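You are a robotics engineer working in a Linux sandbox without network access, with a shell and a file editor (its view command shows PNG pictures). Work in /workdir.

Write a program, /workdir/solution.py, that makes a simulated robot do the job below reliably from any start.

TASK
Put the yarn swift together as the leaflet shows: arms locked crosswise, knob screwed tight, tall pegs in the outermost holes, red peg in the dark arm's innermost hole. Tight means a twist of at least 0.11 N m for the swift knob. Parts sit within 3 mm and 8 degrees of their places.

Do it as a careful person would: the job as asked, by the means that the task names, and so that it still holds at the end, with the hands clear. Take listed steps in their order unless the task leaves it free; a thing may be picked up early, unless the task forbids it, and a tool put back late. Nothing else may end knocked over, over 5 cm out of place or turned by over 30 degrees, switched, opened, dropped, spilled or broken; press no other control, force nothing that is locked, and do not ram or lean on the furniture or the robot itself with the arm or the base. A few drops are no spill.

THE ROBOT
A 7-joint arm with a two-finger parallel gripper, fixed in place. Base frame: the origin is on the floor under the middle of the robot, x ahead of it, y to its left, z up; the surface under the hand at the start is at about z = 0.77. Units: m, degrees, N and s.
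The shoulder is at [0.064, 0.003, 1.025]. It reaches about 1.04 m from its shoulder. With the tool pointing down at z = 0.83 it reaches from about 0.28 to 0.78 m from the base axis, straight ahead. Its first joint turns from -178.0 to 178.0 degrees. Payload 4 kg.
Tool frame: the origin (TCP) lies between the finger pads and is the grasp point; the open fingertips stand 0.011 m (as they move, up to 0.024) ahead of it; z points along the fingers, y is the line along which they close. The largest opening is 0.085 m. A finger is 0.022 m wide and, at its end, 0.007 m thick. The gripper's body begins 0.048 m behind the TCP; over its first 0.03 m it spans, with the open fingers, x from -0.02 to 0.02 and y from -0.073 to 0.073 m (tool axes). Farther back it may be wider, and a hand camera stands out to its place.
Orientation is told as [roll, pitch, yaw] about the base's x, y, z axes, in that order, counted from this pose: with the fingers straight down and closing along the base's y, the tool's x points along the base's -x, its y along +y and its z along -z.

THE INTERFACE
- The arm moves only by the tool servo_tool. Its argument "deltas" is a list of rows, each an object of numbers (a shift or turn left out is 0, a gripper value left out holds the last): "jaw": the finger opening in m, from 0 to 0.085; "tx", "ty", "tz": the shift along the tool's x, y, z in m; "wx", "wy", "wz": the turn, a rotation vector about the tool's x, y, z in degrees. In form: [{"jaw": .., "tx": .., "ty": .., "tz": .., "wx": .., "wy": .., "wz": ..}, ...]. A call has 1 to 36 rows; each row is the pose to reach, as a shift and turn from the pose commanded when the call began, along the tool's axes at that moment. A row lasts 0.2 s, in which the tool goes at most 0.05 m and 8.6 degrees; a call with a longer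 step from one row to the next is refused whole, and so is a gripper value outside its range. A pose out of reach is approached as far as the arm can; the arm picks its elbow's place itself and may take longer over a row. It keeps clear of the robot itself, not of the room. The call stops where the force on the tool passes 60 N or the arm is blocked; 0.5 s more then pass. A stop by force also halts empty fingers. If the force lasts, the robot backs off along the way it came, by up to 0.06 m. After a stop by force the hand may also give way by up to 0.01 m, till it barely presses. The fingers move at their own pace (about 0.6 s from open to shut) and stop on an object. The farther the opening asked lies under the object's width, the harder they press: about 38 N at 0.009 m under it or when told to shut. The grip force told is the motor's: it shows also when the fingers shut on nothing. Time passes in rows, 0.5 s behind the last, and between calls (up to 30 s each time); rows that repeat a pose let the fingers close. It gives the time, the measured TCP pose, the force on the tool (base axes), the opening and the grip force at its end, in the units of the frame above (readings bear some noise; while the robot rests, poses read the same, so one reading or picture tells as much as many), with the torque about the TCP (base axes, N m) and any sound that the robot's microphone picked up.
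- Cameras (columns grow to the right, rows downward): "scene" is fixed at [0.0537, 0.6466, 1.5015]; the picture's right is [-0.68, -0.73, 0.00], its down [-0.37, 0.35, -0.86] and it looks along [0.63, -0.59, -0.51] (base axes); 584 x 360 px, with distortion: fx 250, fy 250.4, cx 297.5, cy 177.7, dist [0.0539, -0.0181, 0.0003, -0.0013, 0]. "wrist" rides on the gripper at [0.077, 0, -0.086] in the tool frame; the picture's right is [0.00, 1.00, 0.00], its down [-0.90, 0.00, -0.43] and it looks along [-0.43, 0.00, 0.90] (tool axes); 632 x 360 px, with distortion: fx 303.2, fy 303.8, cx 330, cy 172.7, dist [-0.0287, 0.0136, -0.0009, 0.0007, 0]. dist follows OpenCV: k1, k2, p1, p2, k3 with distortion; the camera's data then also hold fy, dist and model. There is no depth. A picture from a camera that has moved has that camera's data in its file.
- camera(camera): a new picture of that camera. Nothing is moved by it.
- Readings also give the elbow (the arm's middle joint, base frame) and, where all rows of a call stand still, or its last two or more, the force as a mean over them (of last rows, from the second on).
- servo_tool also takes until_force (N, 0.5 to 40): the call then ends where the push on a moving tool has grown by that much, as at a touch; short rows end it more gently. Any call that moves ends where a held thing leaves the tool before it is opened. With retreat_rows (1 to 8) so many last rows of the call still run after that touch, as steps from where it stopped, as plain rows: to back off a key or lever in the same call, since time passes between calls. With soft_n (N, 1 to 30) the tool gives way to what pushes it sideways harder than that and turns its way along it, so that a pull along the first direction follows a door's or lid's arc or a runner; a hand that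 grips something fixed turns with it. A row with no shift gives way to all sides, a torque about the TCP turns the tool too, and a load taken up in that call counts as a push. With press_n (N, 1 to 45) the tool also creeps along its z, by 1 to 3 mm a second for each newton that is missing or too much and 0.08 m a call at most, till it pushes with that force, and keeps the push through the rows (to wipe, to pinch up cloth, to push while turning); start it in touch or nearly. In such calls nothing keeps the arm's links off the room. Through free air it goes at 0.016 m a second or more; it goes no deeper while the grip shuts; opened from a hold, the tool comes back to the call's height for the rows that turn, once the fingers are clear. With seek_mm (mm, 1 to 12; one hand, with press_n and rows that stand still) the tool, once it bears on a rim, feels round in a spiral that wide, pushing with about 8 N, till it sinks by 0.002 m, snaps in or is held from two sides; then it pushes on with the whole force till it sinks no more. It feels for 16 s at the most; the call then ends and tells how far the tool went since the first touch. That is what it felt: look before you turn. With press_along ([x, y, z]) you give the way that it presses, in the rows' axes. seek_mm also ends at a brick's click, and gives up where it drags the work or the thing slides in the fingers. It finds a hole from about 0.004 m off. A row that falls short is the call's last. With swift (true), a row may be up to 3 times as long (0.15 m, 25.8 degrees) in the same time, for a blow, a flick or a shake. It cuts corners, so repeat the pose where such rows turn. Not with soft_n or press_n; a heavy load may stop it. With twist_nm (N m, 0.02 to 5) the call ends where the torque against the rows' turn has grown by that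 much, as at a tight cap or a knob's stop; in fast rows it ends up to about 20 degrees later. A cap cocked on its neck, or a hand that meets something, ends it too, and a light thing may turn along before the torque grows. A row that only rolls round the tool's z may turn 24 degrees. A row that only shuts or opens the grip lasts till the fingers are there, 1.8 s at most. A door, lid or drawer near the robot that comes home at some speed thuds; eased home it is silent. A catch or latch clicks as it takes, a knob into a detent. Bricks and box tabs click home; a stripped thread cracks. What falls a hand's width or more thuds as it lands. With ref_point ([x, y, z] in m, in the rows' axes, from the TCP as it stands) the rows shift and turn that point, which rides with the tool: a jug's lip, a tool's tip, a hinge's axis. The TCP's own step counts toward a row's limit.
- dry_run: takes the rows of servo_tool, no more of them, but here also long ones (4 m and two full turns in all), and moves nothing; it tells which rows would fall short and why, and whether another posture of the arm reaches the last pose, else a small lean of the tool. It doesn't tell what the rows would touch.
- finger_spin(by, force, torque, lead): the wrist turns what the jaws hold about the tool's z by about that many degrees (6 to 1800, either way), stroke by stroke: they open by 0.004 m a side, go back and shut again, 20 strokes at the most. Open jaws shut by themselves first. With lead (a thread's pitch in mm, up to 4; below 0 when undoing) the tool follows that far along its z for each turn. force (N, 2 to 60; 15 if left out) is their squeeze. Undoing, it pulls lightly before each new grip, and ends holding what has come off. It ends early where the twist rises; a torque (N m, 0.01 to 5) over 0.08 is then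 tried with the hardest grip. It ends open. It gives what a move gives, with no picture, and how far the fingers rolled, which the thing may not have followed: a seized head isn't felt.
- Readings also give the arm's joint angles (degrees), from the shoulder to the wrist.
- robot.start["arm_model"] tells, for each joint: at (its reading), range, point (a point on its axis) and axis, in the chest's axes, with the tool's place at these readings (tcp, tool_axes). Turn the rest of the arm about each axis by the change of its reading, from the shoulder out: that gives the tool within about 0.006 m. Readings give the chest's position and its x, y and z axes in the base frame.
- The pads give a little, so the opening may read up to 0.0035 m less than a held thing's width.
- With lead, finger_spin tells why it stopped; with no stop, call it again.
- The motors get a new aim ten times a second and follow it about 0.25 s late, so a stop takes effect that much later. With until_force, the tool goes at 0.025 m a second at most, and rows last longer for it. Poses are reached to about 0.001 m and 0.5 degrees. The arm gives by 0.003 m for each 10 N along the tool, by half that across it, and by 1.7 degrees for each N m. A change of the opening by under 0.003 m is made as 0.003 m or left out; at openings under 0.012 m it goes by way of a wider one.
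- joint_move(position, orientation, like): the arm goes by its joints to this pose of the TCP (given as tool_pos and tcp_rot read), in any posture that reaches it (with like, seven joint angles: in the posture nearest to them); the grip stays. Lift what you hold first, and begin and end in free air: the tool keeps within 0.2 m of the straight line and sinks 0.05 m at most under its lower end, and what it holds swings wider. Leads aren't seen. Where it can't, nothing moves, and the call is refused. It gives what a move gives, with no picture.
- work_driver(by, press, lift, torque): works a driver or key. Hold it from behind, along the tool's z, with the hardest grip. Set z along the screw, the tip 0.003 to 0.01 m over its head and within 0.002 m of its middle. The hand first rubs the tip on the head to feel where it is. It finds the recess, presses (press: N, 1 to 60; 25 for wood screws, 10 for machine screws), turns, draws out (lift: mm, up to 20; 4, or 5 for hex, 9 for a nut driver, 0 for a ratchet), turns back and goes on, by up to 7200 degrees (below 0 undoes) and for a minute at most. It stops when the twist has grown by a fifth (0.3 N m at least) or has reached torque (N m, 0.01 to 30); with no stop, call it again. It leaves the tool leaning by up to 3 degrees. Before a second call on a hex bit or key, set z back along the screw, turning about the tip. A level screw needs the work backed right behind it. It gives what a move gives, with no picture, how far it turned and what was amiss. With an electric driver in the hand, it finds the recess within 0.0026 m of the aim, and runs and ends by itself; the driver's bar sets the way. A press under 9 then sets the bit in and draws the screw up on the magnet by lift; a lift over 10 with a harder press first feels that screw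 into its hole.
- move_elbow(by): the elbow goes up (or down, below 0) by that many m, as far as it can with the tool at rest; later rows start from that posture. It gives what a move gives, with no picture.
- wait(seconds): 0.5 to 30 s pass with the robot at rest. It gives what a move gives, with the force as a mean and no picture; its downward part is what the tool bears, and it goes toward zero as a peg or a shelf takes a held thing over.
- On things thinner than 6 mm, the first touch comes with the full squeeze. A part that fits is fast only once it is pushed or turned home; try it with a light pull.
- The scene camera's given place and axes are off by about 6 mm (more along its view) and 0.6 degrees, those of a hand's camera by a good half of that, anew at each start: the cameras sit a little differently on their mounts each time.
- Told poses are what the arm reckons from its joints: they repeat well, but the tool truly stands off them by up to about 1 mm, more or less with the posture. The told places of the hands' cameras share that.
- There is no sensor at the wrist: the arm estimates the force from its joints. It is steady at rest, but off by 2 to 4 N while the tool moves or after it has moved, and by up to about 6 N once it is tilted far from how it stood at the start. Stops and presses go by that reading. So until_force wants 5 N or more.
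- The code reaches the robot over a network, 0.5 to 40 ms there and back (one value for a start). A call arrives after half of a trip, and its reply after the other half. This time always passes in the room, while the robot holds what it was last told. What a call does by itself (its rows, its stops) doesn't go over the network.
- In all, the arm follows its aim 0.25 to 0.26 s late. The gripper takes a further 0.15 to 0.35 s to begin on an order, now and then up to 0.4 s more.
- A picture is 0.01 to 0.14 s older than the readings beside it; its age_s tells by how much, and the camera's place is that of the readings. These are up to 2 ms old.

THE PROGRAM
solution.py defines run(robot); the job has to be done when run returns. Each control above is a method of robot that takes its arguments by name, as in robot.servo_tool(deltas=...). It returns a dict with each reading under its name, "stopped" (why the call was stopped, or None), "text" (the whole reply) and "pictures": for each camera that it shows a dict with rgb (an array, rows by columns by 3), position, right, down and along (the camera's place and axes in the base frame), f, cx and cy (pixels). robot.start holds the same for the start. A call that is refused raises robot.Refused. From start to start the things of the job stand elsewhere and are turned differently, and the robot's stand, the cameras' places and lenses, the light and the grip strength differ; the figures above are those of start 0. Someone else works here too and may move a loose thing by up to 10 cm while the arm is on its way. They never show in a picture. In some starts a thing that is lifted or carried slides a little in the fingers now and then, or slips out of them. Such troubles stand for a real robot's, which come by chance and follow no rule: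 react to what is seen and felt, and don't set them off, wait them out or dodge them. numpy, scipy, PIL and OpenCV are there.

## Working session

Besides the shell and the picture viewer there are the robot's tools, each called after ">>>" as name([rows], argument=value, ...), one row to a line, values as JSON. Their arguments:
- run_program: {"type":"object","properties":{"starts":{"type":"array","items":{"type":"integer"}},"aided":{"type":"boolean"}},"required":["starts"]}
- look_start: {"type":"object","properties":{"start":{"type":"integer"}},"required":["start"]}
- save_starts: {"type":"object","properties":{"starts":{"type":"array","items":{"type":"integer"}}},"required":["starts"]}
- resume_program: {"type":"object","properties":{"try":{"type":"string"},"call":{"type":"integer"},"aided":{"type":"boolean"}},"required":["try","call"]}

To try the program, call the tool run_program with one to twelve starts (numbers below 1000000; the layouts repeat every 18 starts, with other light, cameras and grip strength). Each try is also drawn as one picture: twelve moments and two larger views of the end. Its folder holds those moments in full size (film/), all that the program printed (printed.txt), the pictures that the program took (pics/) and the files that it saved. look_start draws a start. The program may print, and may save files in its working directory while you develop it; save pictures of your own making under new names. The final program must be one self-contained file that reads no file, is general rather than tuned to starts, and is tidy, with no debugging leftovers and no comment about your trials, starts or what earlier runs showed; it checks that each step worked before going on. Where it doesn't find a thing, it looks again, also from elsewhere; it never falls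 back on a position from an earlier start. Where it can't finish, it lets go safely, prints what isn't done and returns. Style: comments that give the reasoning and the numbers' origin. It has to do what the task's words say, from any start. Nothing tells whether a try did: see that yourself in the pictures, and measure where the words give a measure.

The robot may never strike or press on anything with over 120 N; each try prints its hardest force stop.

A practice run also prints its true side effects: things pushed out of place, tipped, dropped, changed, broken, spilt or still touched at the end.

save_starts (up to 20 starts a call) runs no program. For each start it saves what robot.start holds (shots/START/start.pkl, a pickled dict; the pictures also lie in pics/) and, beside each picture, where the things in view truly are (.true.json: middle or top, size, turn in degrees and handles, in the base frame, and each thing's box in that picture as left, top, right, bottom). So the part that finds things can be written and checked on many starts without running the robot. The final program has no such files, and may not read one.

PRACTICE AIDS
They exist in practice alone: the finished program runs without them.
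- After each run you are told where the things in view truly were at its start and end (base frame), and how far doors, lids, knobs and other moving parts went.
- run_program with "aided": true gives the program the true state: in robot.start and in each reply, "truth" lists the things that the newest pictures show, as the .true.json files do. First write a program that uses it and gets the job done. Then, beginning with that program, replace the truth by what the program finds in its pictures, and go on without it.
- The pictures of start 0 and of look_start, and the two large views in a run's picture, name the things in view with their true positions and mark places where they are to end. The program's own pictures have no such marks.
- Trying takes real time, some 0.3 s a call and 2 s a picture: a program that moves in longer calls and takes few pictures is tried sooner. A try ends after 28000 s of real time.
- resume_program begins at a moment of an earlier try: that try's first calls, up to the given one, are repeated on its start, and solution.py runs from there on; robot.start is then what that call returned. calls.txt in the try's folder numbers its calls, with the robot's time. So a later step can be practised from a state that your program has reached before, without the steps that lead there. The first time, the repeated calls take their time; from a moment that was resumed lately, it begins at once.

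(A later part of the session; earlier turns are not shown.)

```bash
cd /workdir; cat src/c_vision.py src/d_hand.py
```

```text
# ---------------------------------------------------------------- pictures

# Limits for support(): an outline on a real part scores 0.5 to 0.9, one on wood grain or clutter under 0.3.
SEEN, SURE = 0.35, 0.45


def sample(image, spots, how=cv2.INTER_LINEAR):
    """The image's values at a two-dimensional array of (column, row) spots."""
    return cv2.remap(image, np.ascontiguousarray(spots, np.float32), None, how,
                     borderMode=cv2.BORDER_REPLICATE)


def grey(rgb):
    return cv2.transform(rgb, np.full((1, 3), 1 / 3))


def faint_slope(rgb):
    """The change per pixel that noise and wood grain reach: about 2 % of the brightness."""
    return 0.6 + 0.015 * cv2.blur(grey(rgb), (5, 5))


def grain(rgb):
    """A vector at twice the gradient's angle: 1 long on a clear edge, nothing on average over clutter."""
    gx, gy = (cv2.Sobel(rgb, -1, k, 1 - k, scale=1 / 8) for k in (1, 0))
    xx, yy, xy = grey(gx * gx), grey(gy * gy), grey(gx * gy)
    total = xx + yy + faint_slope(rgb) ** 2
    return cv2.merge([(xx - yy) / total, 2 * xy / total])


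def told_eye(picture):
    """The camera's pose as the picture tells it, with its rounded axes made square again."""
    left, _, right = np.linalg.svd(np.array([picture[k] for k in ("right", "down", "along")]).T)
    eye = frame(picture["position"])
    eye[:3, :3] = left @ right
    return eye


def fingertip(jaw):
    """How far the fingertips stand ahead of the TCP: they swing forward on an arc, between the two given values."""
    return np.interp(jaw, [0.016, 0.032, 0.050, 0.068, 0.085], [0.0245, 0.0237, 0.0212, 0.017, 0.011])


def finger_back(jaw, z):
    """The outer side of a finger and its links at the tool's z, from the 7 mm tip to the gripper's given span."""
    behind = fingertip(jaw) - z
    back = jaw / 2 + np.interp(behind, [0, 0.035, 0.048], [0.007, 0.015, 0.031])
    return np.maximum(back, np.interp(z, [-0.06, -0.02], [0.073, 0]))


def unhidden(points, eye, bodies):
    """Which points have none of the (shape, pose) bodies between them and the eye."""
    free = np.ones(len(points), bool)
    for shape, pose in solids(bodies):
        start = carry(inverse(pose), points)
        ray = carry(inverse(pose), eye) - start
        # Only the stretch of each ray between the body's underside and its top can be blocked.
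        rise = np.where(np.abs(ray[:, 2]) < 1e-6, 1e-6, ray[:, 2])
        ends = np.clip((np.array([[0], [shape.height]]) - start[:, 2]) / rise, 0, 1)
        near, far = ends.min(axis=0), ends.max(axis=0)
        share = near[:, None] + (far - near)[:, None] * np.linspace(0.02, 1, 40) ** 1.5
        free &= ~shape.contains(start[:, None] + share[..., None] * ray[:, None]).any(axis=1)
    return free


def runs_across(shape, directions):
    return np.abs(directions[:, shape.AXIS]) < 0.98


# A shape's visible lines: points in its own axes, their pixels, the lines' normals in the
# picture, and which of them run across the shape's length.
Outline = collections.namedtuple("Outline", "points spots normals across")


class View:
    """One undistorted picture of the hand camera with the tool's pose at that moment."""

    def __init__(self, picture, tool, mount, jaw):
        self.tool, self.mount, self.jaw = tool, mount, jaw
        self.load = []                    # (shape, pose in the tool) of what the fingers hold
        self.focal = np.array([picture["f"], picture.get("fy", picture["f"])])
        self.middle = np.array([picture["cx"], picture["cy"]])
        self.lens = np.array([[self.focal[0], 0, self.middle[0]], [0, self.focal[1], self.middle[1]], [0, 0, 1]])
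        self.extent = np.array(picture["rgb"].shape[1::-1])
        spots, _ = cv2.initUndistortRectifyMap(self.lens, np.array(picture.get("dist", [0] * 5), float), None,
                                               self.lens, tuple(self.extent), cv2.CV_32FC2)
        self.rgb = sample(cv2.GaussianBlur(picture["rgb"].astype(np.float32), (0, 0), 0.7), spots, cv2.INTER_CUBIC)
        self.bright = np.percentile(grey(self.rgb), 75)
        self.faint = faint_slope(self.rgb)
        self.grain = grain(self.rgb)

    @property
    def eye(self):
        return self.tool @ self.mount

    def from_hand(self):
        """The same picture in the tool's axes, for measuring what the fingers hold."""
        view = copy.copy(self)
        view.tool, view.load = np.eye(4), []
        return view

    def pixels(self, seen):
        """Pixels of points that are given in the camera's axes."""
        return seen[..., :2] / np.maximum(seen[..., 2:], 0.01) * self.focal + self.middle

    def project(self, points):
        return self.pixels(carry(inverse(self.eye), points))

    def shows(self, points):
        """Which points lie in the picture and not behind the gripper."""
        spots = self.project(points)
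        shown = np.all((spots > 3) & (spots < self.extent - 4), axis=-1)
        eye, points = self.mount[:3, 3], carry(inverse(self.tool), points)
        for x in (0.012, 0.0, -0.012):     # the fingers' two faces and their middle
            share = (eye[0] - x) / np.maximum(eye[0] - points[..., 0], 1e-6)
            _, y, z = np.moveaxis(eye + share[..., None] * (points - eye), -1, 0)
            inner = np.minimum(self.jaw / 2 - 0.001, np.interp(z, [-0.045, -0.015], [0.012, 0.042]))
            outer = finger_back(self.jaw, z) + 0.003
            finger = (z < fingertip(self.jaw) + 0.002) & (inner < np.abs(y)) & (np.abs(y) < outer)
            shown &= ~((share < 1) & finger)
        return shown

    def unblocked(self):
        """The pixels through which the camera sees past the gripper."""
        rays = (np.dstack(np.meshgrid(*map(np.arange, self.extent))) - self.middle) / self.focal
        return self.shows(carry(self.eye, np.dstack([rays, np.ones(rays.shape[:2])]))).astype(np.uint8)

    def laid_flat(self, corner, spacing, count):
        """The picture on a level square grid that begins at corner, and where on it anything is seen."""
        grid = inverse(self.eye)[:3] @ [[spacing, 0, corner[0]], [0, spacing, corner[1]], [0, 0, corner[2]], [0, 0, 1]]
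        laid, shown = (cv2.warpPerspective(image, self.lens @ grid, (count, count), borderMode=cv2.BORDER_REPLICATE,
                                           flags=cv2.INTER_LINEAR | cv2.WARP_INVERSE_MAP)
                       for image in (self.rgb, self.unblocked))
        ahead = np.add.outer(grid[2, 1] * np.arange(count), grid[2, 0] * np.arange(count) + grid[2, 2]) > 0
        return laid, shown * ahead

    def outline(self, shape, pose, others=()):
        eye = self.eye[:3, 3]
        points, directions = shape.lines(carry(inverse(pose), eye))
        bodies = [(shape, pose), *others] + [(held, self.tool @ grip) for held, grip in self.load]
        shown = np.flatnonzero(self.shows(carry(pose, points)))
        shown = shown[unhidden(carry(pose, points[shown]), eye, bodies)]
        points, directions = points[shown], directions[shown]
        spots = self.project(carry(pose, points))
        along = self.project(carry(pose, points + 1e-4 * directions)) - spots
        along /= np.linalg.norm(along, axis=1, keepdims=True) + 1e-12
        return Outline(points, spots, along[:, ::-1] * [1, -1], runs_across(shape, directions))

    def nearest_edges(self, spots, normals, reach):
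        """For each spot, the best edge within reach pixels along its normal, and a weight."""
        offsets = np.arange(-reach - 1, reach + 1.01, 0.5)
        line = spots[:, None] + normals[:, None] * offsets[:, None]
        aside = (normals[:, ::-1] * [1, -1])[:, None]
        colour = sum(sample(self.rgb, line + k * aside, cv2.INTER_CUBIC) for k in (-1, 0, 1)) / 3
        slope = np.sqrt(np.mean((colour[:, 2:] - colour[:, :-2]) ** 2, axis=2))
        before, here, after, offsets = slope[:, :-2], slope[:, 1:-1], slope[:, 2:], offsets[2:-2]
        strength = here / (here + 2 * sample(self.faint, spots[:, None]))
        strength *= (here >= before) & (here >= after)
        best = np.argmax(strength * np.exp(-0.5 * (offsets / reach) ** 2), axis=1)
        before, here, after, strength = (a[np.arange(len(best)), best] for a in (before, here, after, strength))
        offset = offsets[best] + 0.25 * (before - after) / np.minimum(before - 2 * here + after, -1e-6) * (strength > 0)
        return spots + normals * offset[:, None], strength ** 2


def support(views, shape, pose, others=()):
    """How well the shape's lines lie on edges: 0 over clutter or out of sight, 1 at best.

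    Lines across the shape count double, since the long ones also match where it is shifted lengthwise.
    """
    agree, across = [np.zeros(5)], [np.ones(5, bool)]
    for view in views:
        seen = view.outline(shape, pose, others)
        if len(seen.spots):
            agree.append(((sample(view.grain, seen.spots[None])[0] @ [1, 1j]) / (seen.normals @ [1, 1j]) ** 2).real)
            across.append(seen.across)
    agree, across = np.concatenate(agree), np.concatenate(across)
    return (agree.mean() + agree[across].mean()) / 2


def fit(views, shape, pose, slack, others=(), reaches=(4, 3, 2, 1.5, 1.5), axes=None, mount_slack=None):
    """Moves the pose till the shape's lines lie on the pictures' edges.

    slack tells how far the pose may be off along and about the axes, by default its own (mm,
    degrees). With mount_slack, the camera's place on the hand is fitted too, and set in the views.
    """
    scale = np.array([MM] * 3 + [np.radians(1)] * 3)
    spread = np.r_[slack * scale, (mount_slack or [0] * 6) * scale]
    free = np.flatnonzero(spread)
    axes = pose if axes is None else axes
    start, mount, change = inverse(axes) @ pose, views[0].mount, np.zeros(12)
    for reach in reaches:
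        found = []
        for view in views:
            points, spots, normals, _ = view.outline(shape, pose, others)
            if len(points):
                found.append((view, points, normals, *view.nearest_edges(spots, normals, reach)))
        if not found:
            break

        def misses(probe):
            into_camera, moved = inverse(nudged(mount, probe[6:])), nudged(axes, probe[:6]) @ start
            return np.concatenate([
                np.sum((view.pixels(carry(into_camera @ inverse(view.tool) @ moved, points)) - edges) * normals, axis=1)
                for view, points, normals, edges, _ in found])

        miss = misses(change)
        slopes = np.array([misses(change + 1e-3 * spread * np.eye(12)[k]) - miss for k in free]).T / 1e-3
        strength = np.concatenate([f[-1] for f in found])
        state, step = change[free] / spread[free], np.zeros(len(free))
        for _ in range(6):
            # Cauchy weights drop stray edges. Neighbouring points err alike, so each counts as a
            # measurement of only about a pixel.
            weight = strength / (1 + ((miss + slopes @ step) / (reach / 4)) ** 2)
            step = -np.linalg.solve(slopes.T * weight @ slopes + np.eye(len(free)), slopes.T * weight @ miss + state)
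        change[free] += step * spread[free]
        pose = nudged(axes, change[:6]) @ start
        for view in views:
            view.mount = nudged(mount, change[6:])
    return pose


def guesses(views, shape, stances, middle, span, count):
    """The likeliest poses within span of middle: stances (poses over the origin), shifted.

    The pictures are laid flat at the heights of the lines that the shape shows from above, and
    their grain is matched with those lines at every place at once.
    """
    depth = min(np.linalg.norm(view.eye[:3, 3] - [*middle, TABLE]) for view in views)
    fine = min(depth, 0.36) / views[0].focal[0]          # what a pixel covers
    pool = 3 if shape.radius > 0.1 else 2
    reach = int(max(shape.radius, shape.height) / (fine * pool)) + 2
    half = int(span / (fine * pool)) + reach
    cells, corner = 2 * half + 1, middle - (pool * half + (pool - 1) / 2) * fine

    @functools.cache
    def flat(level):
        total, seen = 0, 0
        for view in views:
            laid, shown = view.laid_flat([*corner, level], fine, pool * cells)
            shown = shown[::pool, ::pool]
            pooled = cv2.resize(grain(laid), (cells, cells), interpolation=cv2.INTER_AREA)
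            total = total + pooled.view(np.complex64)[..., 0] * shown
            seen = seen + shown
        return total / (seen + np.float32(0.3))

    best, chosen = np.full((cells, cells), -np.inf), np.zeros((cells, cells), int)
    for k, stance in enumerate(stances):
        above = stance[:3, 3] + 10 * UP
        points, directions = shape.lines(carry(inverse(stance), above))
        shown = unhidden(carry(stance, points), above, [(shape, stance)])
        across = runs_across(shape, directions[shown])
        weights = 1 / len(across) + across / across.sum()
        points, directions = carry(stance, points[shown]), directions[shown] @ stance[:3, :3].T
        levels = np.round((points[:, 2] - points[:, 2].max()) / 0.006)
        score = 0
        for level in np.unique(levels):
            mine = levels == level
            if mine.mean() > 0.07:
                cols, rows = (reach - np.round(points[mine, :2] / (fine * pool))).astype(int).T
                lines = np.zeros((2 * reach + 1,) * 2, np.complex64)
                np.add.at(lines, (rows, cols), -np.conj(directions[mine, :2] @ [1, 1j]) ** 2 * weights[mine])
                score = score + fftconvolve(flat(round(np.median(points[mine, 2]), 3)), lines, "same").real
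        chosen[score > best] = k
        best = np.maximum(best, score)
    best, chosen = (a[reach:-reach, reach:-reach] for a in (best, chosen))
    rows, cols = np.nonzero(best == maximum_filter(best, 7))
    order = np.argsort(-best[rows, cols])[:count]
    places = middle + (np.c_[cols, rows][order] - half + reach) * fine * pool
    return [frame([*place, 0]) @ stances[k] for place, k in zip(places, chosen[rows, cols][order])]


def colour(views, shape, pose, others=()):
    """The middle colour inside the shape's outline, as a share of the picture's brighter parts.

    Glare bleaches brass and varnish, so of the pictures with a good view the most vivid one counts.
    """
    spots = [view.outline(shape, pose, others).spots for view in views]
    colours = [np.median(sample(view.rgb, (s + s.mean(axis=0))[None] / 2)[0], axis=0) / view.bright
               for view, s in zip(views, spots) if len(s) > max(map(len, spots)) / 2]
    return min(colours, key=lambda rgb: rgb.min() / (rgb.max() + 1e-6))


# ---------------------------------------------------------------- the arm and its hand

SHOULDER = np.array([0.064, 0.003, 1.025])
UPPER_ARM, FOREARM, HAND = 0.421, 0.314, 0.31      # shoulder to elbow to wrist to TCP, by the arm's model


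class Setback(Exception):
    """A step did not work out. It may be tried again after a fresh look."""


def outward(place):
    """The yaw that has the camera on the side away from the robot and the last joint in mid-range."""
    return bearing(place) + 180


def angles(pose):
    """A tool pose's place, yaw, pitch and roll. The yaw is counted so that the last joint never winds up."""
    roll, pitch, yaw = Rotation.from_matrix(pose[:3, :3] * [-1, 1, -1]).as_euler("xyz", degrees=True)
    middle = outward(pose[:3, 3])
    return np.r_[pose[:3, 3], middle + wrap(yaw - middle), pitch, roll]


def route(corners, step):
    """Tool poses from the first corner through the others, no more than step and 7.5 degrees apart.

    That is within a row's limit. They run in arcs round the robot: a chord would bring the upper
    arm upright, where the joints flip.
    """
    polar = [np.r_[np.hypot(*q[:2]), bearing(q), q[2:]] for q in map(angles, corners)]
    poses = []
    for here, goal in zip(polar, polar[1:]):
        run = goal - here
        if abs(wrap(run[3])) < 20:
            run[3] = wrap(run[3])
        length = np.linalg.norm(run[:3] * [1, np.radians(max(here[0], goal[0])), 1])
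        count = int(max(length / step, np.linalg.norm(run[3:]) / 7.5)) + 1
        poses += [tool_frame([*q[0] * unit(q[1]), q[2]], *q[3:]) for q in np.linspace(here, here + run, count + 1)[1:]]
    return poses


def forearm(wrist):
    """The forearm's axes, z along it, with the elbow up and the wrist at this place from the shoulder."""
    span = np.linalg.norm(wrist)
    dip = np.arccos(wrist[2] / span) + np.arccos((span ** 2 + FOREARM ** 2 - UPPER_ARM ** 2) / (2 * span * FOREARM))
    return frame(yaw=bearing(wrist), pitch=np.degrees(dip))[:3, :3]


def wrist_place(pose):
    return pose[:3, 3] - HAND * pose[:3, 2] - SHOULDER


def wrist_joints(pose):
    """How far the last three joints stand from their middles at a pose within reach."""
    turn = Rotation.from_matrix(forearm(wrist_place(pose)).T @ pose[:3, :3])
    return np.abs(wrap(turn.as_euler("ZYZ", degrees=True) + [0, 0, 180]))


def within_reach(pose, stretch=0.72):
    """The pose, tilted outward and shifted level as far as the arm needs to reach it.

    The wrist stays within stretch of the shoulder and 0.22 m off the first joint's axis, and bends
    by 110 of its 117 degrees at most.
    """
    for _ in range(2):
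        wrist = wrist_place(pose)
        way, up = unit(bearing(wrist)), wrist[2]
        out = np.clip(way @ wrist[:2], 0.22, np.sqrt(stretch ** 2 - up ** 2))
        bend = np.arccos(pose[:3, 2] @ forearm(np.r_[out * way, up])[:, 2])
        pose = frame([*out * way - wrist[:2], 0]) @ pose
        pose[:3, :3] = cv2.Rodrigues(max(bend - np.radians(110), 0) * np.array([way[1], -way[0], 0]))[0] @ pose[:3, :3]
    return pose


def hand_points(jaw):
    """Points on the outside of the fingers, the wrist and the camera, in the tool's axes, by the given measures."""
    fingers = [(x, side * y, z)
               for z in np.arange(fingertip(jaw), -0.09, -0.01) for side in (-1, 1)
               for x in np.array([-1, 1]) * np.interp(z, [-0.048, -0.02], [0.02, 0.011])
               for y in np.linspace(jaw / 2, finger_back(jaw, z), 3)]
    wrist = [ring(0, 0.045, z)[0] for z in np.arange(-0.07, -0.31, -0.03)]
    camera = list(itertools.product((0.05, 0.065, 0.08, 0.095), (-0.02, 0, 0.02), (-0.07, -0.1)))
    return np.vstack([fingers, *wrist, camera])


class Hand:
    """Moves the tool to poses in the base frame, and knows what it holds."""

    def __init__(self, robot):
        self.robot = robot
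        self.held = self.grip = None      # the part in the fingers, and its pose in the tool
        self.read(robot.start)
        self.mount = inverse(self.pose) @ told_eye(robot.start["pictures"]["wrist"])

    def read(self, reply):
        """Takes in a reply's readings, and returns why the call was stopped."""
        roll, pitch, yaw = reply["tcp_rot"]
        self.aim = self.pose = tool_frame(reply["tool_pos"], yaw, pitch, roll)
        self.jaw, self.joints = reply["gripper_width"], reply["joint angles"]
        if self.held and self.jaw < self.held.width - 5 * MM:        # more than the pads' 3.5 mm of give
            lost, self.held = self.held, None
            lost.pose = self.pose @ self.grip
            raise Setback(f"the {lost.name} slipped out of the fingers")
        return reply.get("stopped")

    def go(self, *goals, step=0.035, jaw=None, rest=1, **stops):
        """Moves through the goals, and tells whether it got there without being stopped."""
        poses = route([self.aim, *goals], step) if goals else [self.aim]
        poses += poses[-1:] * rest
        for first in range(0, len(poses), 20):      # 20 rows turn by less than a half turn
            batch, rows = poses[first:first + 20], []
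            for pose in batch:
                move = inverse(self.aim) @ pose
                numbers = np.r_[move[:3, 3], Rotation.from_matrix(move[:3, :3]).as_rotvec(degrees=True)]
                rows.append(dict(zip(("tx", "ty", "tz", "wx", "wy", "wz"), numbers.tolist())))
            if jaw is not None:
                rows[0]["jaw"] = float(jaw)
            reply = self.robot.servo_tool(deltas=rows, **stops)
            if self.read(reply) or "out of reach" in reply["text"]:
                return False
            # Rows count from the commanded pose, which isn't told. It is reckoned along, and drawn a
            # third of the way to the measured pose, so that neither drift nor joint friction takes over.
            error = inverse(batch[-1]) @ self.pose
            self.aim = nudged(batch[-1], np.r_[error[:3, 3], Rotation.from_matrix(error[:3, :3]).as_rotvec()] / 3)
        return True

    def move(self, *goals, **options):
        """A move that should meet nothing."""
        if not self.go(*goals, **options):
            raise Setback("the arm was stopped on its way")

    def unwind(self):
        """Brings the arm into the posture with the elbow up and the wrist's joints in mid-range."""
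        place = [0.45, np.clip(self.pose[1, 3], -0.15, 0.15), 1.12]
        self.go(frame(place - self.pose[:3, 3]) @ self.pose, jaw=0.085)
        self.read(self.robot.joint_move(position=[0.45, 0, 1.12], orientation=[0, 0, 180],
                                        like=[0, 15, 0, 85, 0, 80, 0]))

    def relax(self):
        """Turns the first and the last joint back from their ends, and lifts an elbow that has sunk sideways."""
        if abs(self.joints[0] - bearing(self.pose[:2, 3])) > 75:
            self.unwind()
        if abs(self.joints[6]) > 163:
            place, (yaw, pitch, roll) = np.split(angles(self.aim), 2)
            self.move(*(within_reach(tool_frame(place, yaw - turn, pitch, roll), 0.705)
                        for turn in np.linspace(0, self.joints[6], 27)))
        if abs(self.joints[2]) > 25:
            self.read(self.robot.move_elbow(by=0.3))

    def look(self, at_load=True):
        """Takes a picture, and measures in it how the held part sits in the fingers."""
        view = View(self.robot.camera(camera="wrist")["pictures"]["wrist"], self.pose, self.mount, self.jaw)
        if self.held and at_load:
            self.measure_grip(view.from_hand())
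            view.load = [(self.held.shape, self.grip)]
        return view

    def measure_grip(self, view):
        """Finds the held part between the pads, where it can slide down and turn about their normal.

        Only an arm, whose weight hangs beside the pads, turns by itself. The other parts are taken
        to turn only once they have snagged, because the rim of a hole can pass for a peg's tip.
        """
        shape, pads, down, found = self.held.shape, frame([0, 0, 0.012]), -self.pose[2, :3], []
        turns = (0, -4, 4, -9, 9) if self.held.is_arm or self.held.snags else [0]
        slack = [1, 0.5, 1, 0.3, 1, 0.5]
        for out, turn in itertools.product(np.arange(-7.5, 13, 2.5), turns):        # mm, degrees
            start = nudged(pads, [*down * out * MM, 0, np.radians(turn), 0]) @ inverse(pads) @ self.grip
            # A fit reaches only about as far as the next one, so that edges behind the part don't draw it away.
            grip = fit([view], shape, start, slack, reaches=(3, 2, 1.5), axes=pads)
            # A change is believed only if it fits clearly better.
            found.append((support([view], shape, grip) - 0.04 * bool(out) - 0.08 * bool(turn), grip))
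        score, grip = max(found, key=lambda f: f[0])
        if score > SEEN:
            self.grip = fit([view], shape, grip, slack, reaches=(2, 1.5), axes=pads)
```

```bash
cd /workdir; cat src/e_bench.py
```

```text
# ---------------------------------------------------------------- the things on the table

BOARD, REST = 0.026, 0.020                # heights of the peg board and of the arms' rest
HUB, SPINDLE_TIP = 0.050, 0.1055          # heights of the foot's shoulder and tip, as in its section
ARMS_TOP = HUB + DISC.height + Bar.height
PIN = 0.017                               # how deep a peg goes into its hole
NEARBY = 0.14                             # how far a close search reaches: things may be moved by 0.1 m


@dataclasses.dataclass(eq=False)
class Part:
    """A piece of the swift. Heights are those of its underside over the table, in m."""

    name: str
    shape: object
    looks_right: object                   # a test of its red, green and blue
    laid_out: float                       # its height where it waits
    width: float = 0.0                    # what the gripper reads when it holds it
    pinch: float = 0.0                    # where the fingertips end, over its underside
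    pitch: float = 0.0                    # the tool's pitch for holding it
    seated: float = 0.0                   # its height in the finished swift
    entry: float = SPINDLE_TIP            # its height as it meets the spindle or its hole
    let_go: float = 0.0                   # how far over its seat it is released
    rests: tuple = (0,)                   # the tilts at which it can come to rest, if need be leaning on a neighbour
    upset: bool = False                   # whether it may have fallen, and so may lie anywhere and anyhow
    misses: tuple = ()                    # (its supposed pose, tool pose) for each vain try to take it
    snags: tuple = ()                     # tool poses at which something went wrong while it was held
    pose: object = None                   # where it was last seen, while it is loose
    seat: object = None                   # its pose in the swift's axes, once it is in place

    @property
    def is_arm(self):
        return isinstance(self.shape, Bar)

    @property
    def is_peg(self):
        return self.shape in (TALL_PEG, RED_PEG)


def parts_in_order():
    """The parts in the leaflet's order. The colour limits lie midway between the parts that could be mixed up.

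    Pegs are released 3.5 mm high, because one that is pressed onto the springy arm sets the others
    rattling; the knob stands 7 mm high on the top of its thread. A tall peg is held with the
    camera tipped low, from where its pin shows.
    """
    arm = dict(laid_out=REST, width=0.032, pinch=0.001, seated=HUB + DISC.height)
    flat = dict(laid_out=BOARD, width=0.051, pinch=0.002, rests=(0, 28))
    pin = dict(laid_out=BOARD - PIN, width=0.016, seated=ARMS_TOP - PIN, entry=ARMS_TOP, let_go=0.0035, rests=(0, 90))
    return [
        Part("brass disc", DISC, lambda r, g, b: b < 0.68 * g, seated=HUB, **flat),
        Part("light arm", LIGHT_ARM, lambda r, g, b: r + g + b > 2.1, **arm),
        Part("dark arm", DARK_ARM, lambda r, g, b: r + g + b < 2.1, **arm),
        Part("white collar", COLLAR, lambda r, g, b: b > 0.68 * g, seated=ARMS_TOP, **flat),
        Part("knob", KNOB, lambda r, g, b: g > 1.3 * r, BOARD, 0.036, 0.0065, seated=0.0915, let_go=0.007,
             rests=(0, 54, 90, 180)),
        *[Part("tall peg", TALL_PEG, lambda r, g, b: 0.5 * r < g < 1.3 * r and r + g + b > 1.5,
               pinch=0.07, pitch=-18, **pin) for _ in range(4)],
        Part("red peg", RED_PEG, lambda r, g, b: g < 0.5 * r, pinch=0.031, **pin)]


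def centre(shape, pose):
    return carry(pose, shape.height / 2 * UP)


def resting(shape, level, yaw, lean):
    """A pose with the shape's middle over the origin, in which it rests at that tilt on a surface of that height."""
    middle = centre(shape, frame(yaw=yaw, pitch=lean))
    return frame([*-middle[:2], TABLE + level + (shape.depth(lean) if lean else 0)], yaw, lean)


def vantage(spot, height):
    """A tool pose from which the camera looks down at the spot.

    The camera looks straight down at a pitch of 25 degrees, 0.04 m beyond and 0.11 m over the TCP.
    The hand stays within 0.6 m of the robot, short of what stands at the back of the table.
    """
    out, way = np.linalg.norm(spot), unit(bearing(spot))
    stand = np.clip(out - 0.04, 0.33, 0.6)
    pitch = 22 + np.degrees(np.arctan2(out - 0.04 - stand, height + 0.11 - TABLE))
    return within_reach(tool_frame([*stand * way, height], outward(spot), np.clip(pitch, 0, 38)))


class Bench:
    """Knows where the things are, keeps that up to date, and steers the hand clear of them."""

    def __init__(self, hand):
        self.hand = hand
        self.parts = parts_in_order()
        # The foot with all that sits on it. Its x runs along the light arm.
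        self.swift = Part("foot", FOOT, lambda r, g, b: True, 0.0)
        self.cross = 45.0                 # the bearing at which the light arm is laid
        self.backdrop = np.zeros((0, 3))
        self.board = None                 # the middle of the peg board's top, x pointing away from the row of pegs
        self.before_pegs = []             # pictures of the table from before any peg was lifted

    def loose(self):
        return [part for part in self.parts if part.seat is None and part is not self.hand.held]

    def set_seat(self, part, seat):
        part.seat, part.pose = seat, None
        self.swift.shape = Stack([(FOOT, np.eye(4))] + [(p.shape, p.seat) for p in self.parts if p.seat is not None])

    def bodies(self, but=()):
        """(shape, pose) of each thing whose place is known."""
        known = [(p.shape, p.pose) for p in self.loose() if p.pose is not None and p not in but]
        if self.swift.pose is not None and self.swift not in but:
            known += [(FOOT, self.swift.pose)]
            known += [(p.shape, self.swift.pose @ p.seat) for p in self.parts if p.seat is not None and p not in but]
        return known

    def mark_backdrop(self):
        """The leaflet stands behind the foot and leans back: a slope that starts at the cross's rim is kept clear."""
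        side, up = (a.ravel() for a in np.meshgrid(np.arange(-0.3, 0.3, 0.01), np.arange(0, 0.28, 0.008)))
        self.backdrop = self.swift.pose[:3, 3] + np.c_[0.21 + 0.7 * up, side, up]

    def behind_swift(self, place):
        """Whether the place lies on or behind the leaflet."""
        return np.any((self.backdrop[:, 0] < place[0]) & (np.abs(self.backdrop[:, 1] - place[1]) < 0.01))

    def mark_board(self):
        """The peg board's middle lies 88 mm from the row of tall pegs, on the red peg's side."""
        *row, red = (part.pose[:2, 3] for part in self.parts if part.is_peg)
        middle = np.mean(row, axis=0)
        across = np.linalg.svd(row - middle)[2][1]
        across *= np.sign(across @ (red - middle))
        self.board = frame([*middle + 0.088 * across, TABLE + BOARD], bearing(across))

    # -- moving among the things

    def buried(self, points):
        """How many of the points lie in the table or in the peg board, which measures 0.22 by 0.2 m."""
        top = TABLE
        if self.board is not None:
            top += BOARD * np.all(np.abs(carry(inverse(self.board), points)[:, :2]) < [0.112, 0.102], axis=1)
        return np.sum(points[:, 2] < top)

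    def crowding(self, points, but=(), scale=0.007):
        """A function that tells how near points that ride with the tool come to things, summed over tool poses."""
        things = [carry(pose, filling(shape)) for shape, pose in self.bodies(but)]
        tree = cKDTree(np.vstack([self.backdrop, *things]))

        def measure(poses):
            gaps, _ = tree.query(np.vstack([carry(pose, points) for pose in poses]), distance_upper_bound=7 * scale)
            return np.sum(np.exp(-gaps / scale))
        return measure

    def travel(self, goal, jaw=None):
        """Goes up, across and down to the goal: as low as is clear, drawing back first where that helps."""
        hand = self.hand
        points = hand_points(max(hand.jaw, jaw or 0))
        if hand.held:
            points = np.vstack([points, carry(hand.grip, filling(hand.held.shape)[::3])])
        crowding, least, best = self.crowding(points), np.inf, None
        start, lowest = hand.aim, max(hand.aim[2, 3], goal[2, 3])
        for back, climb in itertools.product((0, 0.06, 0.12), np.arange(0, max(1.13 - lowest, 0.01), 0.02)):
            detour = 10 * climb + 3 * back
            if detour < least:
                up, over = (raised(pose, lowest + climb - pose[2, 3]) for pose in (start, goal))
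                drawn = frame([min(goal[0, 3] - start[0, 3], 0) - back, 0, 0]) @ up if back else up
                way = [within_reach(pose, 0.705) for pose in route([start, up, drawn, over, goal], 0.03)]
                if (cost := detour + crowding(way)) < least:
                    least, best = cost, way
        hand.move(*best, jaw=jaw)

    def look_from(self, pose):
        self.travel(pose, jaw=None if self.hand.held else 0.085)
        return self.hand.look()

    def overview(self, out=0.62, bearings=(-30, 0, 32)):
        """Pictures from high above. The usual three cover the table within reach."""
        self.hand.relax()
        return [self.look_from(vantage(out * unit(b), 1.12)) for b in bearings]

    # -- finding the things

    def settle(self, part, views, pose, shift=3, leeway=0):
        """Fits the part near the pose, and returns how well it matches there, and the pose.

        Only with leeway (mm and degrees) may it rise and tilt, as where it leans on something.
        """
        others = self.bodies(but=[part])
        lean = leeway + 0.5 * part.is_peg         # pegs have some play in their holes
        pose = fit(views, part.shape, pose, [shift, shift, leeway, lean, lean, 2], others,
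                   reaches=(6, 6, 4, 3, 2, 1.5) if leeway else (6, 4, 2, 1.5), axes=frame(centre(part.shape, pose)))
        score = support(views, part.shape, pose, others) - 0.04 * bool(leeway)    # a freer fit has to be clearly better
        if part.is_peg and toppled(pose):
            # On wood of its own colour a peg loses about a quarter of its score. Any batten or board's
            # edge matches as well as that, but those did so before the peg fell.
            score += 0.14 - max(support(self.before_pegs, part.shape, pose), 0)
        return score, pose

    def follow(self, part, views, shift=3):
        """Brings the part's pose up to date; it must still be about where it was."""
        # A long part's end swings out of a fit's reach, so it is tried at several bearings.
        turns = (0, 3, -3, 6, -6, 10, -10) if part.shape.radius > 0.2 else [0]
        score, pose = max((self.settle(part, views, part.pose @ frame(yaw=turn), shift) for turn in turns),
                          key=lambda f: f[0])
        if score < (SURE if toppled(pose) else SEEN):
            raise Setback(f"the {part.name} is no longer where it was")
        part.pose = pose

    def stances(self, part):
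        """The poses over the origin in which the part may be met, in groups that differ only in bearing."""
        # An arm looks alike after a half turn and the cross after a quarter, so one such period is searched.
        period = 90 if all(p.seat is not None for p in self.parts if p.is_arm) else 180
        yaws = self.cross + np.arange(-period / 2, period / 2, 1.5) if part.shape.radius > 0.2 else [0]
        ways = {(part.laid_out, 0)} if part.is_peg else {(part.laid_out, 0), (0, 0)}
        if part.upset:
            ways |= set(itertools.product((0, BOARD, HUB, ARMS_TOP), part.rests))
        for level, lean in ways:
            # A lying part looks much alike either way round, so no group holds opposite bearings.
            for group in np.arange(0, 360, 4).reshape(3, -1) if lean % 180 else [yaws]:
                yield [resting(part.shape, level, yaw, lean) for yaw in group]

    def candidates(self, part, views, middle, span):
        """(score, pose) for each place near middle where the part may be, the best first."""
        count, leeways = (5, (0, 10)) if part.upset else (12, [0])
        found = []
        for stances in self.stances(part):
            for guess, leeway in itertools.product(guesses(views, part.shape, stances, middle, span, count), leeways):
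                score, pose = self.settle(part, views, guess, leeway=leeway)
                # A pose that has misled before, with its axis within 17 degrees and 15 mm, gives way to others.
                score -= 0.05 * sum(np.all(np.abs(pose - doubt)[:3, 2:] < [0.3, 0.015]) for doubt, _ in part.misses)
                if score > SEEN and self.is_plausible(part, views, pose):
                    found.append((score, pose))
        return sorted(found, key=lambda f: -f[0])

    def is_plausible(self, part, views, pose):
        """Whether a match has the part's colour, is in good view, and stands where a part can."""
        others, points = self.bodies(but=[part]), carry(pose, filling(FOOT if part is self.swift else part.shape))

        def share_inside(probes):
            return sum(shape.contains(carry(inverse(place), probes)).mean() for shape, place in others)

        # It can neither lie in another thing nor hover, and the parts that the leaflet shows are only drawn.
        if share_inside(points) > 0.02 or self.behind_swift(points.mean(axis=0)):
            return False
        if toppled(pose) or pose[2, 3] > TABLE + part.laid_out + MM:
            if not (self.buried(under := points - 0.012 * UP) or share_inside(under)):
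                return False
        if part.upset:
            # Among so many ways to lie, some scrap of an outline always fits.
            if max((view.shows(points) & unhidden(points, view.eye[:3, 3], others)).mean() for view in views) < 0.6:
                return False
        elif any(apart(pose, place) < 0.025 for _, place in others):
            return False
        return part.looks_right(*colour(views, part.shape, pose, others))

    def locate(self, part, views, spot):
        """The part's pose near the spot, or None."""
        found = self.candidates(part, views, spot, NEARBY)
        if found and part.upset:
            # Edges all around may have crowded out the right stance, so the best place is searched by itself.
            found += self.candidates(part, views, centre(part.shape, found[0][1])[:2], 0.015)
        score, pose = max(found, key=lambda f: f[0], default=(0, None))
        return pose if score > SURE else None

    def find(self, things):
        """Finds the things anew: from high above first, then each likely place from close by.

        The pose of a thing that is nowhere to be seen stays unknown.
        """
        last = {part: part.pose for part in things}
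        for part in things:
            part.pose = None
        # The later rounds look from nearer and from farther out.
        for places in ((), (0.42, (55, 18, -18, -55)), (0.72, (-45, -15, 15, 45))):
            wide, close = self.overview(*places), []
            # What is hard to make out comes last, when the places of the rest are ruled out.
            for part in sorted((p for p in things if p.pose is None), key=lambda p: (p.upset, p.shape is TALL_PEG)):
                for lead in self.leads(part, last[part], wide):
                    spot = centre(part.shape, lead)[:2]
                    part.pose = self.locate(part, self.close_views(spot, close), spot)
                    if part.pose is not None:
                        break
                part.upset |= part.pose is None and last[part] is not None and part is not self.swift
            if all(part.pose is not None for part in things):
                break

    def leads(self, part, last, wide):
        """Poses near which a missing part is worth a close look.

        From afar a tall peg is faint and glare bleaches an arm, but both are likely to be near their kind.
        """
        if last is not None and part.upset:
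            yield last
        if part.shape is TALL_PEG or part.is_arm:
            kind = [p for p in self.loose() if (p.is_peg, p.is_arm) == (part.is_peg, part.is_arm)]
            yield from [p.pose for p in kind if p.pose is not None]
        within_arm = np.array([0.55, 0.0]), 0.6        # a square over all of the table that the arm reaches
        places = []
        for _, pose in self.candidates(part, wide, *within_arm):
            if len(places) < 3 and all(apart(pose, place) > NEARBY / 2 for place in places):
                places.append(pose)
        yield from places

    def close_views(self, spot, taken):
        """Three close pictures from around the spot, which also tell heights. taken keeps such sets for reuse."""
        for middle, views in taken:
            if np.linalg.norm(middle - spot) < 0.09:
                return views
        views = [self.look_from(vantage(spot + 0.055 * unit(outward(spot) + side), 1.0)) for side in (90, 210, 330)]
        taken.append((spot, views))
        return views

    def require(self, things):
        for part in things:
            if part.pose is None:
                raise Setback(f"the {part.name} is nowhere to be seen")

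    def refind_swift(self):
        """Seeks the swift near where it was, without turning what the hand holds. Tells whether it is there."""
        spot, yaw = self.swift.pose[:2, 3], angles(self.hand.aim)[3]
        views = [self.look_from(within_reach(tool_frame([*spot - 0.06 * unit(yaw + side), 1.09], yaw, 0)))
                 for side in (50, -50)]
        found = self.candidates(self.swift, views, spot, NEARBY)
        if found:
            self.swift.pose = found[0][1]
        return bool(found)

    def calibrate(self):
        """Finds the camera's true place on the hand from five pictures of the foot from different sides."""
        spot, foot = self.swift.pose[:2, 3], self.swift.pose
        views = []
        for height, turn, pitch in ((0.23, 0, 0), (0.16, 0, 18), (0.155, -110, 0), (0.155, 0, 0), (0.155, 110, 0)):
            self.hand.move(tool_frame([*spot, TABLE + height], outward(spot) + turn, pitch))
            views.append(self.hand.look())
        # The slacks are the errors given for the told camera, with some to spare.
        foot = fit(views, FOOT, foot, [5, 5, 0, 0, 0, 0], reaches=(10, 8, 6, 4, 3, 2, 1.5, 1.5),
                   mount_slack=[4, 4, 6, 0.4, 0.4, 0.4])
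        if min(support([view], FOOT, foot) for view in views) < SURE:
            raise Setback("the foot is no longer where it was")
        self.hand.mount, self.swift.pose = views[0].mount, foot
```

```bash
cd /workdir; cat src/f_job.py
```

```text
# ---------------------------------------------------------------- the job

PLAY = 0.018                              # how much wider than a part the fingers open
TIGHT = 0.2                               # N m: well over the 0.11 asked, about what the foot holds against
THREAD = 1.25                             # the spindle's pitch, mm
SLANT = 50                                # the pitch for taking a lying part; it is then upright at -40
STEEPEST = 48                             # the most that the tool may lean while its part is upright


def grasp(part, yaw, pitch):
    """The tool's pose, in the part's axes, for holding it from above.

    An arm is taken 36 mm from its middle, so that the camera sees its bore and the fingers end up
    beside the other arm. A pitched finger's corner hangs lower, which the last term makes up for.
    """
    bite = min((part.shape.height - part.pinch) / 2, 0.016)
    height = part.pinch + bite + 0.011 * abs(np.sin(np.radians(pitch)))
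    tool = tool_frame([*0.036 * part.is_arm * unit(yaw), height], yaw, pitch)
    return nudged(tool, [0, 0, bite - fingertip(part.width), 0, 0, 0])


def side_grasp(part, pose, yaw, pitch, share=0.57):
    """The tool's pose, in the base frame, for holding a toppled part at that share of its height.

    The fingers' lowest corners stop 1.5 mm short of the part's lower side.
    """
    spot = carry(pose, share * part.shape.height * UP)
    spot[2] = max(spot[2] - part.shape.radius, pose[2, 3] - part.shape.depth(tilt(pose))) + 1.5 * MM
    return nudged(tool_frame(spot, yaw, pitch), [0.011 * np.sign(pitch), 0, -fingertip(part.width), 0, 0, 0])


def can_stand(grip):
    """Whether a part that is held so can be brought upright."""
    return tilt(grip) > 180 - STEEPEST


def laying_pitch(grip):
    """The tool's pitch at which a part that is held so lies level."""
    return wrap(bearing(grip[[0, 2], 2]), 180)


def holds(part):
    """(tool pose, cost) for each way to take the part as it is. The fingers should close level."""
    if not toppled(part.pose):
        # Pitching the fingers away from the robot adds reach, so it is done only where needed.
        for yaw, more in itertools.product(range(0, 360, 180 if part.is_arm else 10), (0, 8, 16)):
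            tool = part.pose @ grasp(part, yaw, part.pitch + more)
            yield tool, more / 6 + 10 * abs(tool[2, 1])
        return
    for yaw in bearing(part.pose[:3, 2]) + np.arange(0, 360, 10):
        for pitch, share in ((SLANT, 0.57), (25, 0.57), (0, 0.57), (0, 0.4), (0, 0.72)):
            tool = side_grasp(part, part.pose, yaw, pitch, share)
            grip = inverse(tool) @ part.pose
            # The pads have to lie along its axis. Under a pitch of -45 the camera would meet the board.
            if abs(grip[1, 2]) < 0.05 and (can_stand(grip) or -45 < laying_pitch(grip) < 30):
                cost = 3 * (not can_stand(grip)) + 3 * abs(share - 0.57) + pitch / 100
                yield tool, cost
                # Swung round the part's axis, the hand reaches 4 cm farther, but has to bite less deep.
                for swing in (-8, 8):
                    shallower = (part.width + PLAY) / 2 * np.sin(np.radians(abs(swing))) + MM
                    yield nudged(part.pose @ frame(yaw=swing) @ inverse(grip), [0, 0, -shallower, 0, 0, 0]), cost + 8


def repeats(tool, failed):
    """How many of the failed tool poses lie within 25 degrees and 4 cm: a new try should differ from them."""
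    return sum(np.all(np.abs(tool - other)[:3] < [0.4, 0.4, 0.4, 0.04]) for other in failed)


def clear_of(part):
    """How far the hand rises till its fingertips are well over the part."""
    return max(part.shape.height - part.pinch + 0.02, 0.055)


class Job:
    def __init__(self, robot):
        self.robot = robot
        self.hand = Hand(robot)
        self.bench = Bench(self.hand)
        self.swift = self.bench.swift
        self.disc, self.light_arm, self.dark_arm, self.collar, self.knob, *self.pegs = self.bench.parts
        self.calibrated = self.tight = False

    def work(self):
        """Does whatever is still to do, from the way things stand."""
        hand, bench = self.hand, self.bench
        if not self.calibrated:
            self.get_ready()
        # A part still in the fingers is kept only if it can be put in place at once.
        if hand.held and not (can_stand(hand.grip) and bench.refind_swift()):
            self.set_down(hand.held.pose)
        if not hand.held:
            bench.find([self.swift, *bench.loose()])
            bench.require([self.swift])
        if bench.board is None:
            bench.require(bench.parts)
            bench.mark_board()
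        for part in bench.parts:
            while part.seat is None:
                if not hand.held:
                    self.take(self.handiest(part))
                self.put(hand.held)
            if part is self.knob and not self.tight:
                self.tighten()
                bench.before_pegs = bench.overview()
        self.inspect()

    def get_ready(self):
        """Brings the arm into its working posture, and calibrates the camera on the foot."""
        self.hand.unwind()
        self.bench.find([self.swift])
        self.bench.require([self.swift])
        if not len(self.bench.backdrop):
            self.bench.mark_backdrop()
        self.bench.calibrate()
        self.calibrated = True

    def awkwardness(self, part):
        """A function that rates a tool pose at the part: by things near the hand, reach, and the wrist's joints."""
        points = hand_points(part.width + PLAY)
        crowding = self.bench.crowding(points, but=[part])

        def rate(pose):
            poses = [pose, raised(pose, clear_of(part))]
            short = max(np.abs(within_reach(p) - p).max() for p in poses)
            swing, bend, turn = wrist_joints(within_reach(pose))
            turn = max(turn, abs(angles(pose)[3] - outward(pose[:3, 3])))
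            # The last joint ends at 175 degrees, and a wrist that is nearly straight or swung far round flips over.
            strain = turn / 500 + max(turn - 158, 0) + (max(25 - bend, 0) + max(swing - 100, 0)) / 4
            return crowding(poses) + 5 * self.bench.buried(carry(pose, points)) + short / MM + strain
        return rate

    # -- picking up

    def handiest(self, part):
        """Of like parts, one that stands comes first. The one nearest to the swift is at the free end of the row."""
        alike = [p for p in self.bench.loose() if p.shape is part.shape and p.pose is not None]
        if not alike:
            self.bench.require([part])
        return min(alike, key=lambda p: (toppled(p.pose), apart(p.pose, self.swift.pose)))

    def take(self, part):
        """Gets the part into a hold in which it can be brought upright."""
        self.pick(part)
        if not can_stand(self.hand.grip):
            self.set_down(self.turned_on_board(part))
            self.pick(part)
        if not can_stand(self.hand.grip):
            raise Setback(f"the {part.name} cannot be brought upright")

    def turned_on_board(self, part):
        """Where to lay the held part on the peg board so that it can be taken at a slant."""
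        self.bench.refind_swift()         # the cross turns at a touch
        grip, places = self.hand.grip, []
        for x, y, yaw in itertools.product((0, 0.025, 0.05), (-0.03, 0, 0.03), range(0, 360, 15)):
            level = tool_frame((0, 0, 0), yaw, laying_pitch(grip)) @ grip
            places.append(frame(carry(self.bench.board, [x, y, part.shape.radius]) - centre(part.shape, level)) @ level)
        rate, crowding = self.awkwardness(part), self.bench.crowding(filling(part.shape))
        return min(places, key=lambda pose: crowding([pose]) + apart(pose, self.bench.board)
                   + rate(pose @ inverse(grip)) + rate(side_grasp(part, pose, bearing(pose[:3, 2]), SLANT)))

    def pick(self, part):
        """Picks the part up, looking at it from just above and once more before the fingers close."""
        hand, bench = self.hand, self.bench
        hand.relax()
        part.upset = True                 # once the hand has been near, it may have fallen
        rate, failed = self.awkwardness(part), [tool for _, tool in part.misses]
        tool, _ = min(holds(part), key=lambda h: rate(h[0]) + h[1] + repeats(h[0], failed))
        hold = inverse(part.pose) @ tool
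        part.misses += ((part.pose, tool),)         # till the fingers hold it
        bench.travel(raised(part.pose @ hold, clear_of(part)), jaw=part.width + PLAY)
        bench.follow(part, [hand.look()])
        hand.move(raised(part.pose @ hold, clear_of(part)), part.pose @ hold, step=0.02, until_force=10)
        bench.follow(part, [hand.look()])
        if apart(hand.pose, part.pose @ hold) > 1.5 * MM:
            hand.move(part.pose @ hold)
        hand.go(jaw=0, rest=2)
        if abs(hand.jaw - part.width) > 4 * MM:
            raise Setback(f"the fingers did not close on the {part.name}")
        hand.held, hand.grip, part.misses = part, inverse(hand.pose) @ part.pose, ()
        hand.move(raised(hand.aim, 0.04), step=0.015)

    # -- putting in place

    def seats(self, part):
        """The poses, in the swift's axes, that would do for the part."""
        if part.is_arm:
            return [frame(part.seated * UP, yaw + 90 * (part is self.dark_arm)) for yaw in (0, 180)]
        spots = [np.zeros(2)]
        if part.shape is RED_PEG:
            spots = [Bar.HOLES[3] * unit(yaw) for yaw in (90, 270)]
        elif part.shape is TALL_PEG:
            # The far holes come first, so that no peg is carried over another.
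            taken = [p.seat[:2, 3] for p in self.pegs if p.seat is not None]
            free = [spot for spot in (Bar.HOLES[-1] * unit(yaw) for yaw in range(0, 360, 90))
                    if all(np.linalg.norm(spot - other) > 0.01 for other in taken)]
            spots = [max(free, key=lambda spot: apart(self.swift.pose @ frame([*spot, 0]), part.pose))]
        return [frame([*spot, part.seated], yaw) for spot in spots for yaw in range(0, 360, 10)]

    def lay_out_cross(self):
        """Chooses the cross's bearing: near the diagonal, where it needs least depth, and clear of other parts."""
        cross = np.vstack([carry(frame(0.06 * UP, yaw), filling(LIGHT_ARM)[::9]) for yaw in (0, 90)])
        crowding = self.bench.crowding(cross, but=[self.swift, self.dark_arm], scale=0.02)
        place = self.swift.pose[:3, 3]
        self.bench.cross = min(range(20, 71, 2), key=lambda yaw: crowding([frame(place, yaw)]) + ((yaw - 45) / 20) ** 2)
        self.swift.pose = frame(place, self.bench.cross)

    def sight(self, part, seat, views):
        """Where the seat is now. The arms have play on the spindle, so a hole is found by its own arm."""
        if not part.is_peg:
            return self.swift.pose @ seat
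        arm = self.light_arm if abs(seat[0, 3]) > abs(seat[1, 3]) else self.dark_arm
        pose = fit(views, arm.shape, self.swift.pose @ arm.seat, [0.3, 0.3, 0, 0, 0, 1], self.bench.bodies(but=[arm]))
        return pose @ inverse(arm.seat) @ seat

    def put(self, part):
        """Lowers the held part into its seat, lets go and checks it. The knob stays between the open fingers."""
        hand, bench = self.hand, self.bench
        if part is self.light_arm:
            self.lay_out_cross()
        rate = self.awkwardness(part)

        def cost(seat):
            tool = self.swift.pose @ seat @ inverse(hand.grip)
            return rate(tool) + repeats(tool, part.snags)

        def holding(height):
            return raised(goal, height) @ inverse(hand.grip)

        seat = min(self.seats(part), key=cost)
        goal, depth = self.swift.pose @ seat, part.entry - part.seated

        # The part and its seat are measured in one picture, till they are in line within a third
        # of the 2 mm that the chamfers make up for.
        bench.travel(holding(depth + 0.035))
        for _ in range(4):
            view = hand.look()
            bench.follow(self.swift, [view], shift=0 if part.is_peg else 3)     # an arm's end shows only the turn
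            goal = self.sight(part, seat, [view])
            if np.linalg.norm((hand.pose @ hand.grip - raised(goal, depth + 0.004))[:3, 3]) < 1.2 * MM:
                break
            hand.move(holding(depth + 0.004), step=0.015)
        free = hand.go(holding(depth + 0.003), holding(part.let_go - MM), step=0.004,
                       until_force=7 if part.is_peg else 15)
        height = (hand.pose @ hand.grip - goal)[2, 3]
        # 4.5 mm is half the lowest ledge that could stop a part. Under a peg that misses, the arm's
        # end dips by more than that, so there any push at all means a miss.
        if height > part.let_go + 4.5 * MM or (part.is_peg and not free):
            raise Setback(f"the {part.name} did not go down to its seat")
        # A long part that misses may swing aside in the fingers instead of stopping the hand.
        if (part.is_peg or part.is_arm) and not self.sits(part, raised(seat, height), [hand.look(at_load=False)]):
            raise Setback(f"the {part.name} missed its place")
        self.release(part)
        bench.set_seat(part, seat)
        if part is not self.knob:
            hand.move(raised(hand.aim, clear_of(part)), step=0.02)
            self.check(part, [hand.look()])

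    def set_down(self, pose):
        """Sets the held part down gently, out of the way of the job."""
        hand, part = self.hand, self.hand.held
        self.bench.travel(raised(pose, 0.04) @ inverse(hand.grip))
        hand.look()
        hand.go(*(raised(pose, height) @ inverse(hand.grip) for height in (0.025, 0)), step=0.004, until_force=7)
        self.release(part)
        part.pose = pose
        hand.move(raised(hand.aim, clear_of(part)), step=0.02)

    def release(self, part):
        self.hand.held = None
        self.hand.go(jaw=part.width + PLAY, rest=2)

    def sits(self, part, seat, views):
        """Whether the pictures show the part in that seat. Seen aslant, one that stands too high seems shifted."""
        goal, others = self.sight(part, seat, views), self.bench.bodies(but=[part])
        pose = fit(views, part.shape, goal, [1, 1, 0, 1, 1, 1], others, reaches=(6, 4, 2, 1.5))
        return support(views, part.shape, pose, others) > SEEN and tilt(pose) < 5 and apart(pose, goal) < 2 * MM

    def check(self, part, views, heights=(0,)):
        """Makes sure that the part is at one of these heights over its seat, if need be from two more sides."""
        place = self.swift.pose @ part.seat
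        spot = place[:2, 3]
        for side in (0, 0.05, -0.05):
            if side:
                views = [self.bench.look_from(vantage(spot + side * unit(outward(spot) + 90), 1.02))]
                self.bench.follow(self.swift, views)
            if any(self.sits(part, raised(part.seat, height), views) for height in heights):
                return
        self.bench.set_seat(part, None)
        part.pose = place
        raise Setback(f"the {part.name} is not in its place")

    # -- the knob

    def tighten(self):
        """Screws the knob down with the tool on the spindle's axis; it takes about six turns."""
        hand, knob = self.hand, self.knob
        place = self.swift.pose[:3, 3] + (knob.seated + knob.let_go) * UP
        hold = frame(place) @ grasp(knob, outward(place), 0)
        if np.linalg.norm((hand.pose - hold)[:3, 3]) > 0.01 or tilt(hand.pose) < 170:
            self.bench.travel(raised(hold, clear_of(knob)), jaw=knob.width + PLAY)
        hand.move(hold, step=0.01)
        for sunk in np.minimum(np.arange(1, 6) * 2.3 * THREAD * MM, knob.let_go):      # a call makes about 2.3 turns
            stopped = hand.read(self.robot.finger_spin(by=1200, force=15, torque=TIGHT, lead=THREAD))
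            if stopped:
                break
            # The strokes let the hand creep by millimetres, so it is put back beside the sinking knob.
            hand.move(frame(raised(hold, -sunk)[:3, 3] - hand.aim[:3, 3]) @ hand.aim)
        hand.move(raised(hand.aim, clear_of(knob)), step=0.02)
        hand.relax()
        view = hand.look()
        self.bench.follow(self.swift, [view])
        if not (stopped and "torque asked" in stopped and self.sits(knob, knob.seat, [view])):
            self.check(knob, [view], heights=(0, knob.let_go))
            raise Setback("the knob is not tight")
        self.tight = True

    # -- the end

    def inspect(self):
        """Looks at the whole swift from high above, which also leaves the hand clear of it."""
        spot = self.swift.pose[:2, 3]
        views = [self.bench.look_from(vantage(spot * share, 1.1)) for share in (1.15, 0.8)]
        self.bench.follow(self.swift, views)
        for part in self.pegs:
            self.check(part, views)

    def back_off(self):
        """Takes the hand up from the things, with whatever it holds."""
        hand = self.hand
        if hand.held:
            hand.held.snags += (hand.pose,)
        else:
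            hand.go(jaw=min(hand.jaw + PLAY, 0.085), rest=2)
        hand.go(within_reach(raised(hand.aim, max(0.99 - hand.aim[2, 3], 0))), step=0.015)

    def undone(self):
        steps = [f"put the {part.name} in place" for part in self.bench.parts if part.seat is None]
        return steps + ["screw the knob tight"] * (not self.tight)


def run(robot):
    job, mishaps = Job(robot), (Setback, robot.Refused)
    setbacks = collections.Counter()      # by the number of steps left, so that each step gets its six tries
    while max(setbacks.values(), default=0) < 6:
        try:
            if setbacks:
                job.back_off()
            job.work()
            print("The swift is put together.")
            return
        except mishaps as setback:
            print(f"Setback: {setback}.")
            setbacks[len(job.undone())] += 1
    with contextlib.suppress(*mishaps):
        job.back_off()
        if job.hand.held:
            job.set_down(job.hand.held.pose)
    with contextlib.suppress(*mishaps):
        job.back_off()
    print(f"Not done: {'; '.join(job.undone() or ['check the finished swift'])}.")
```

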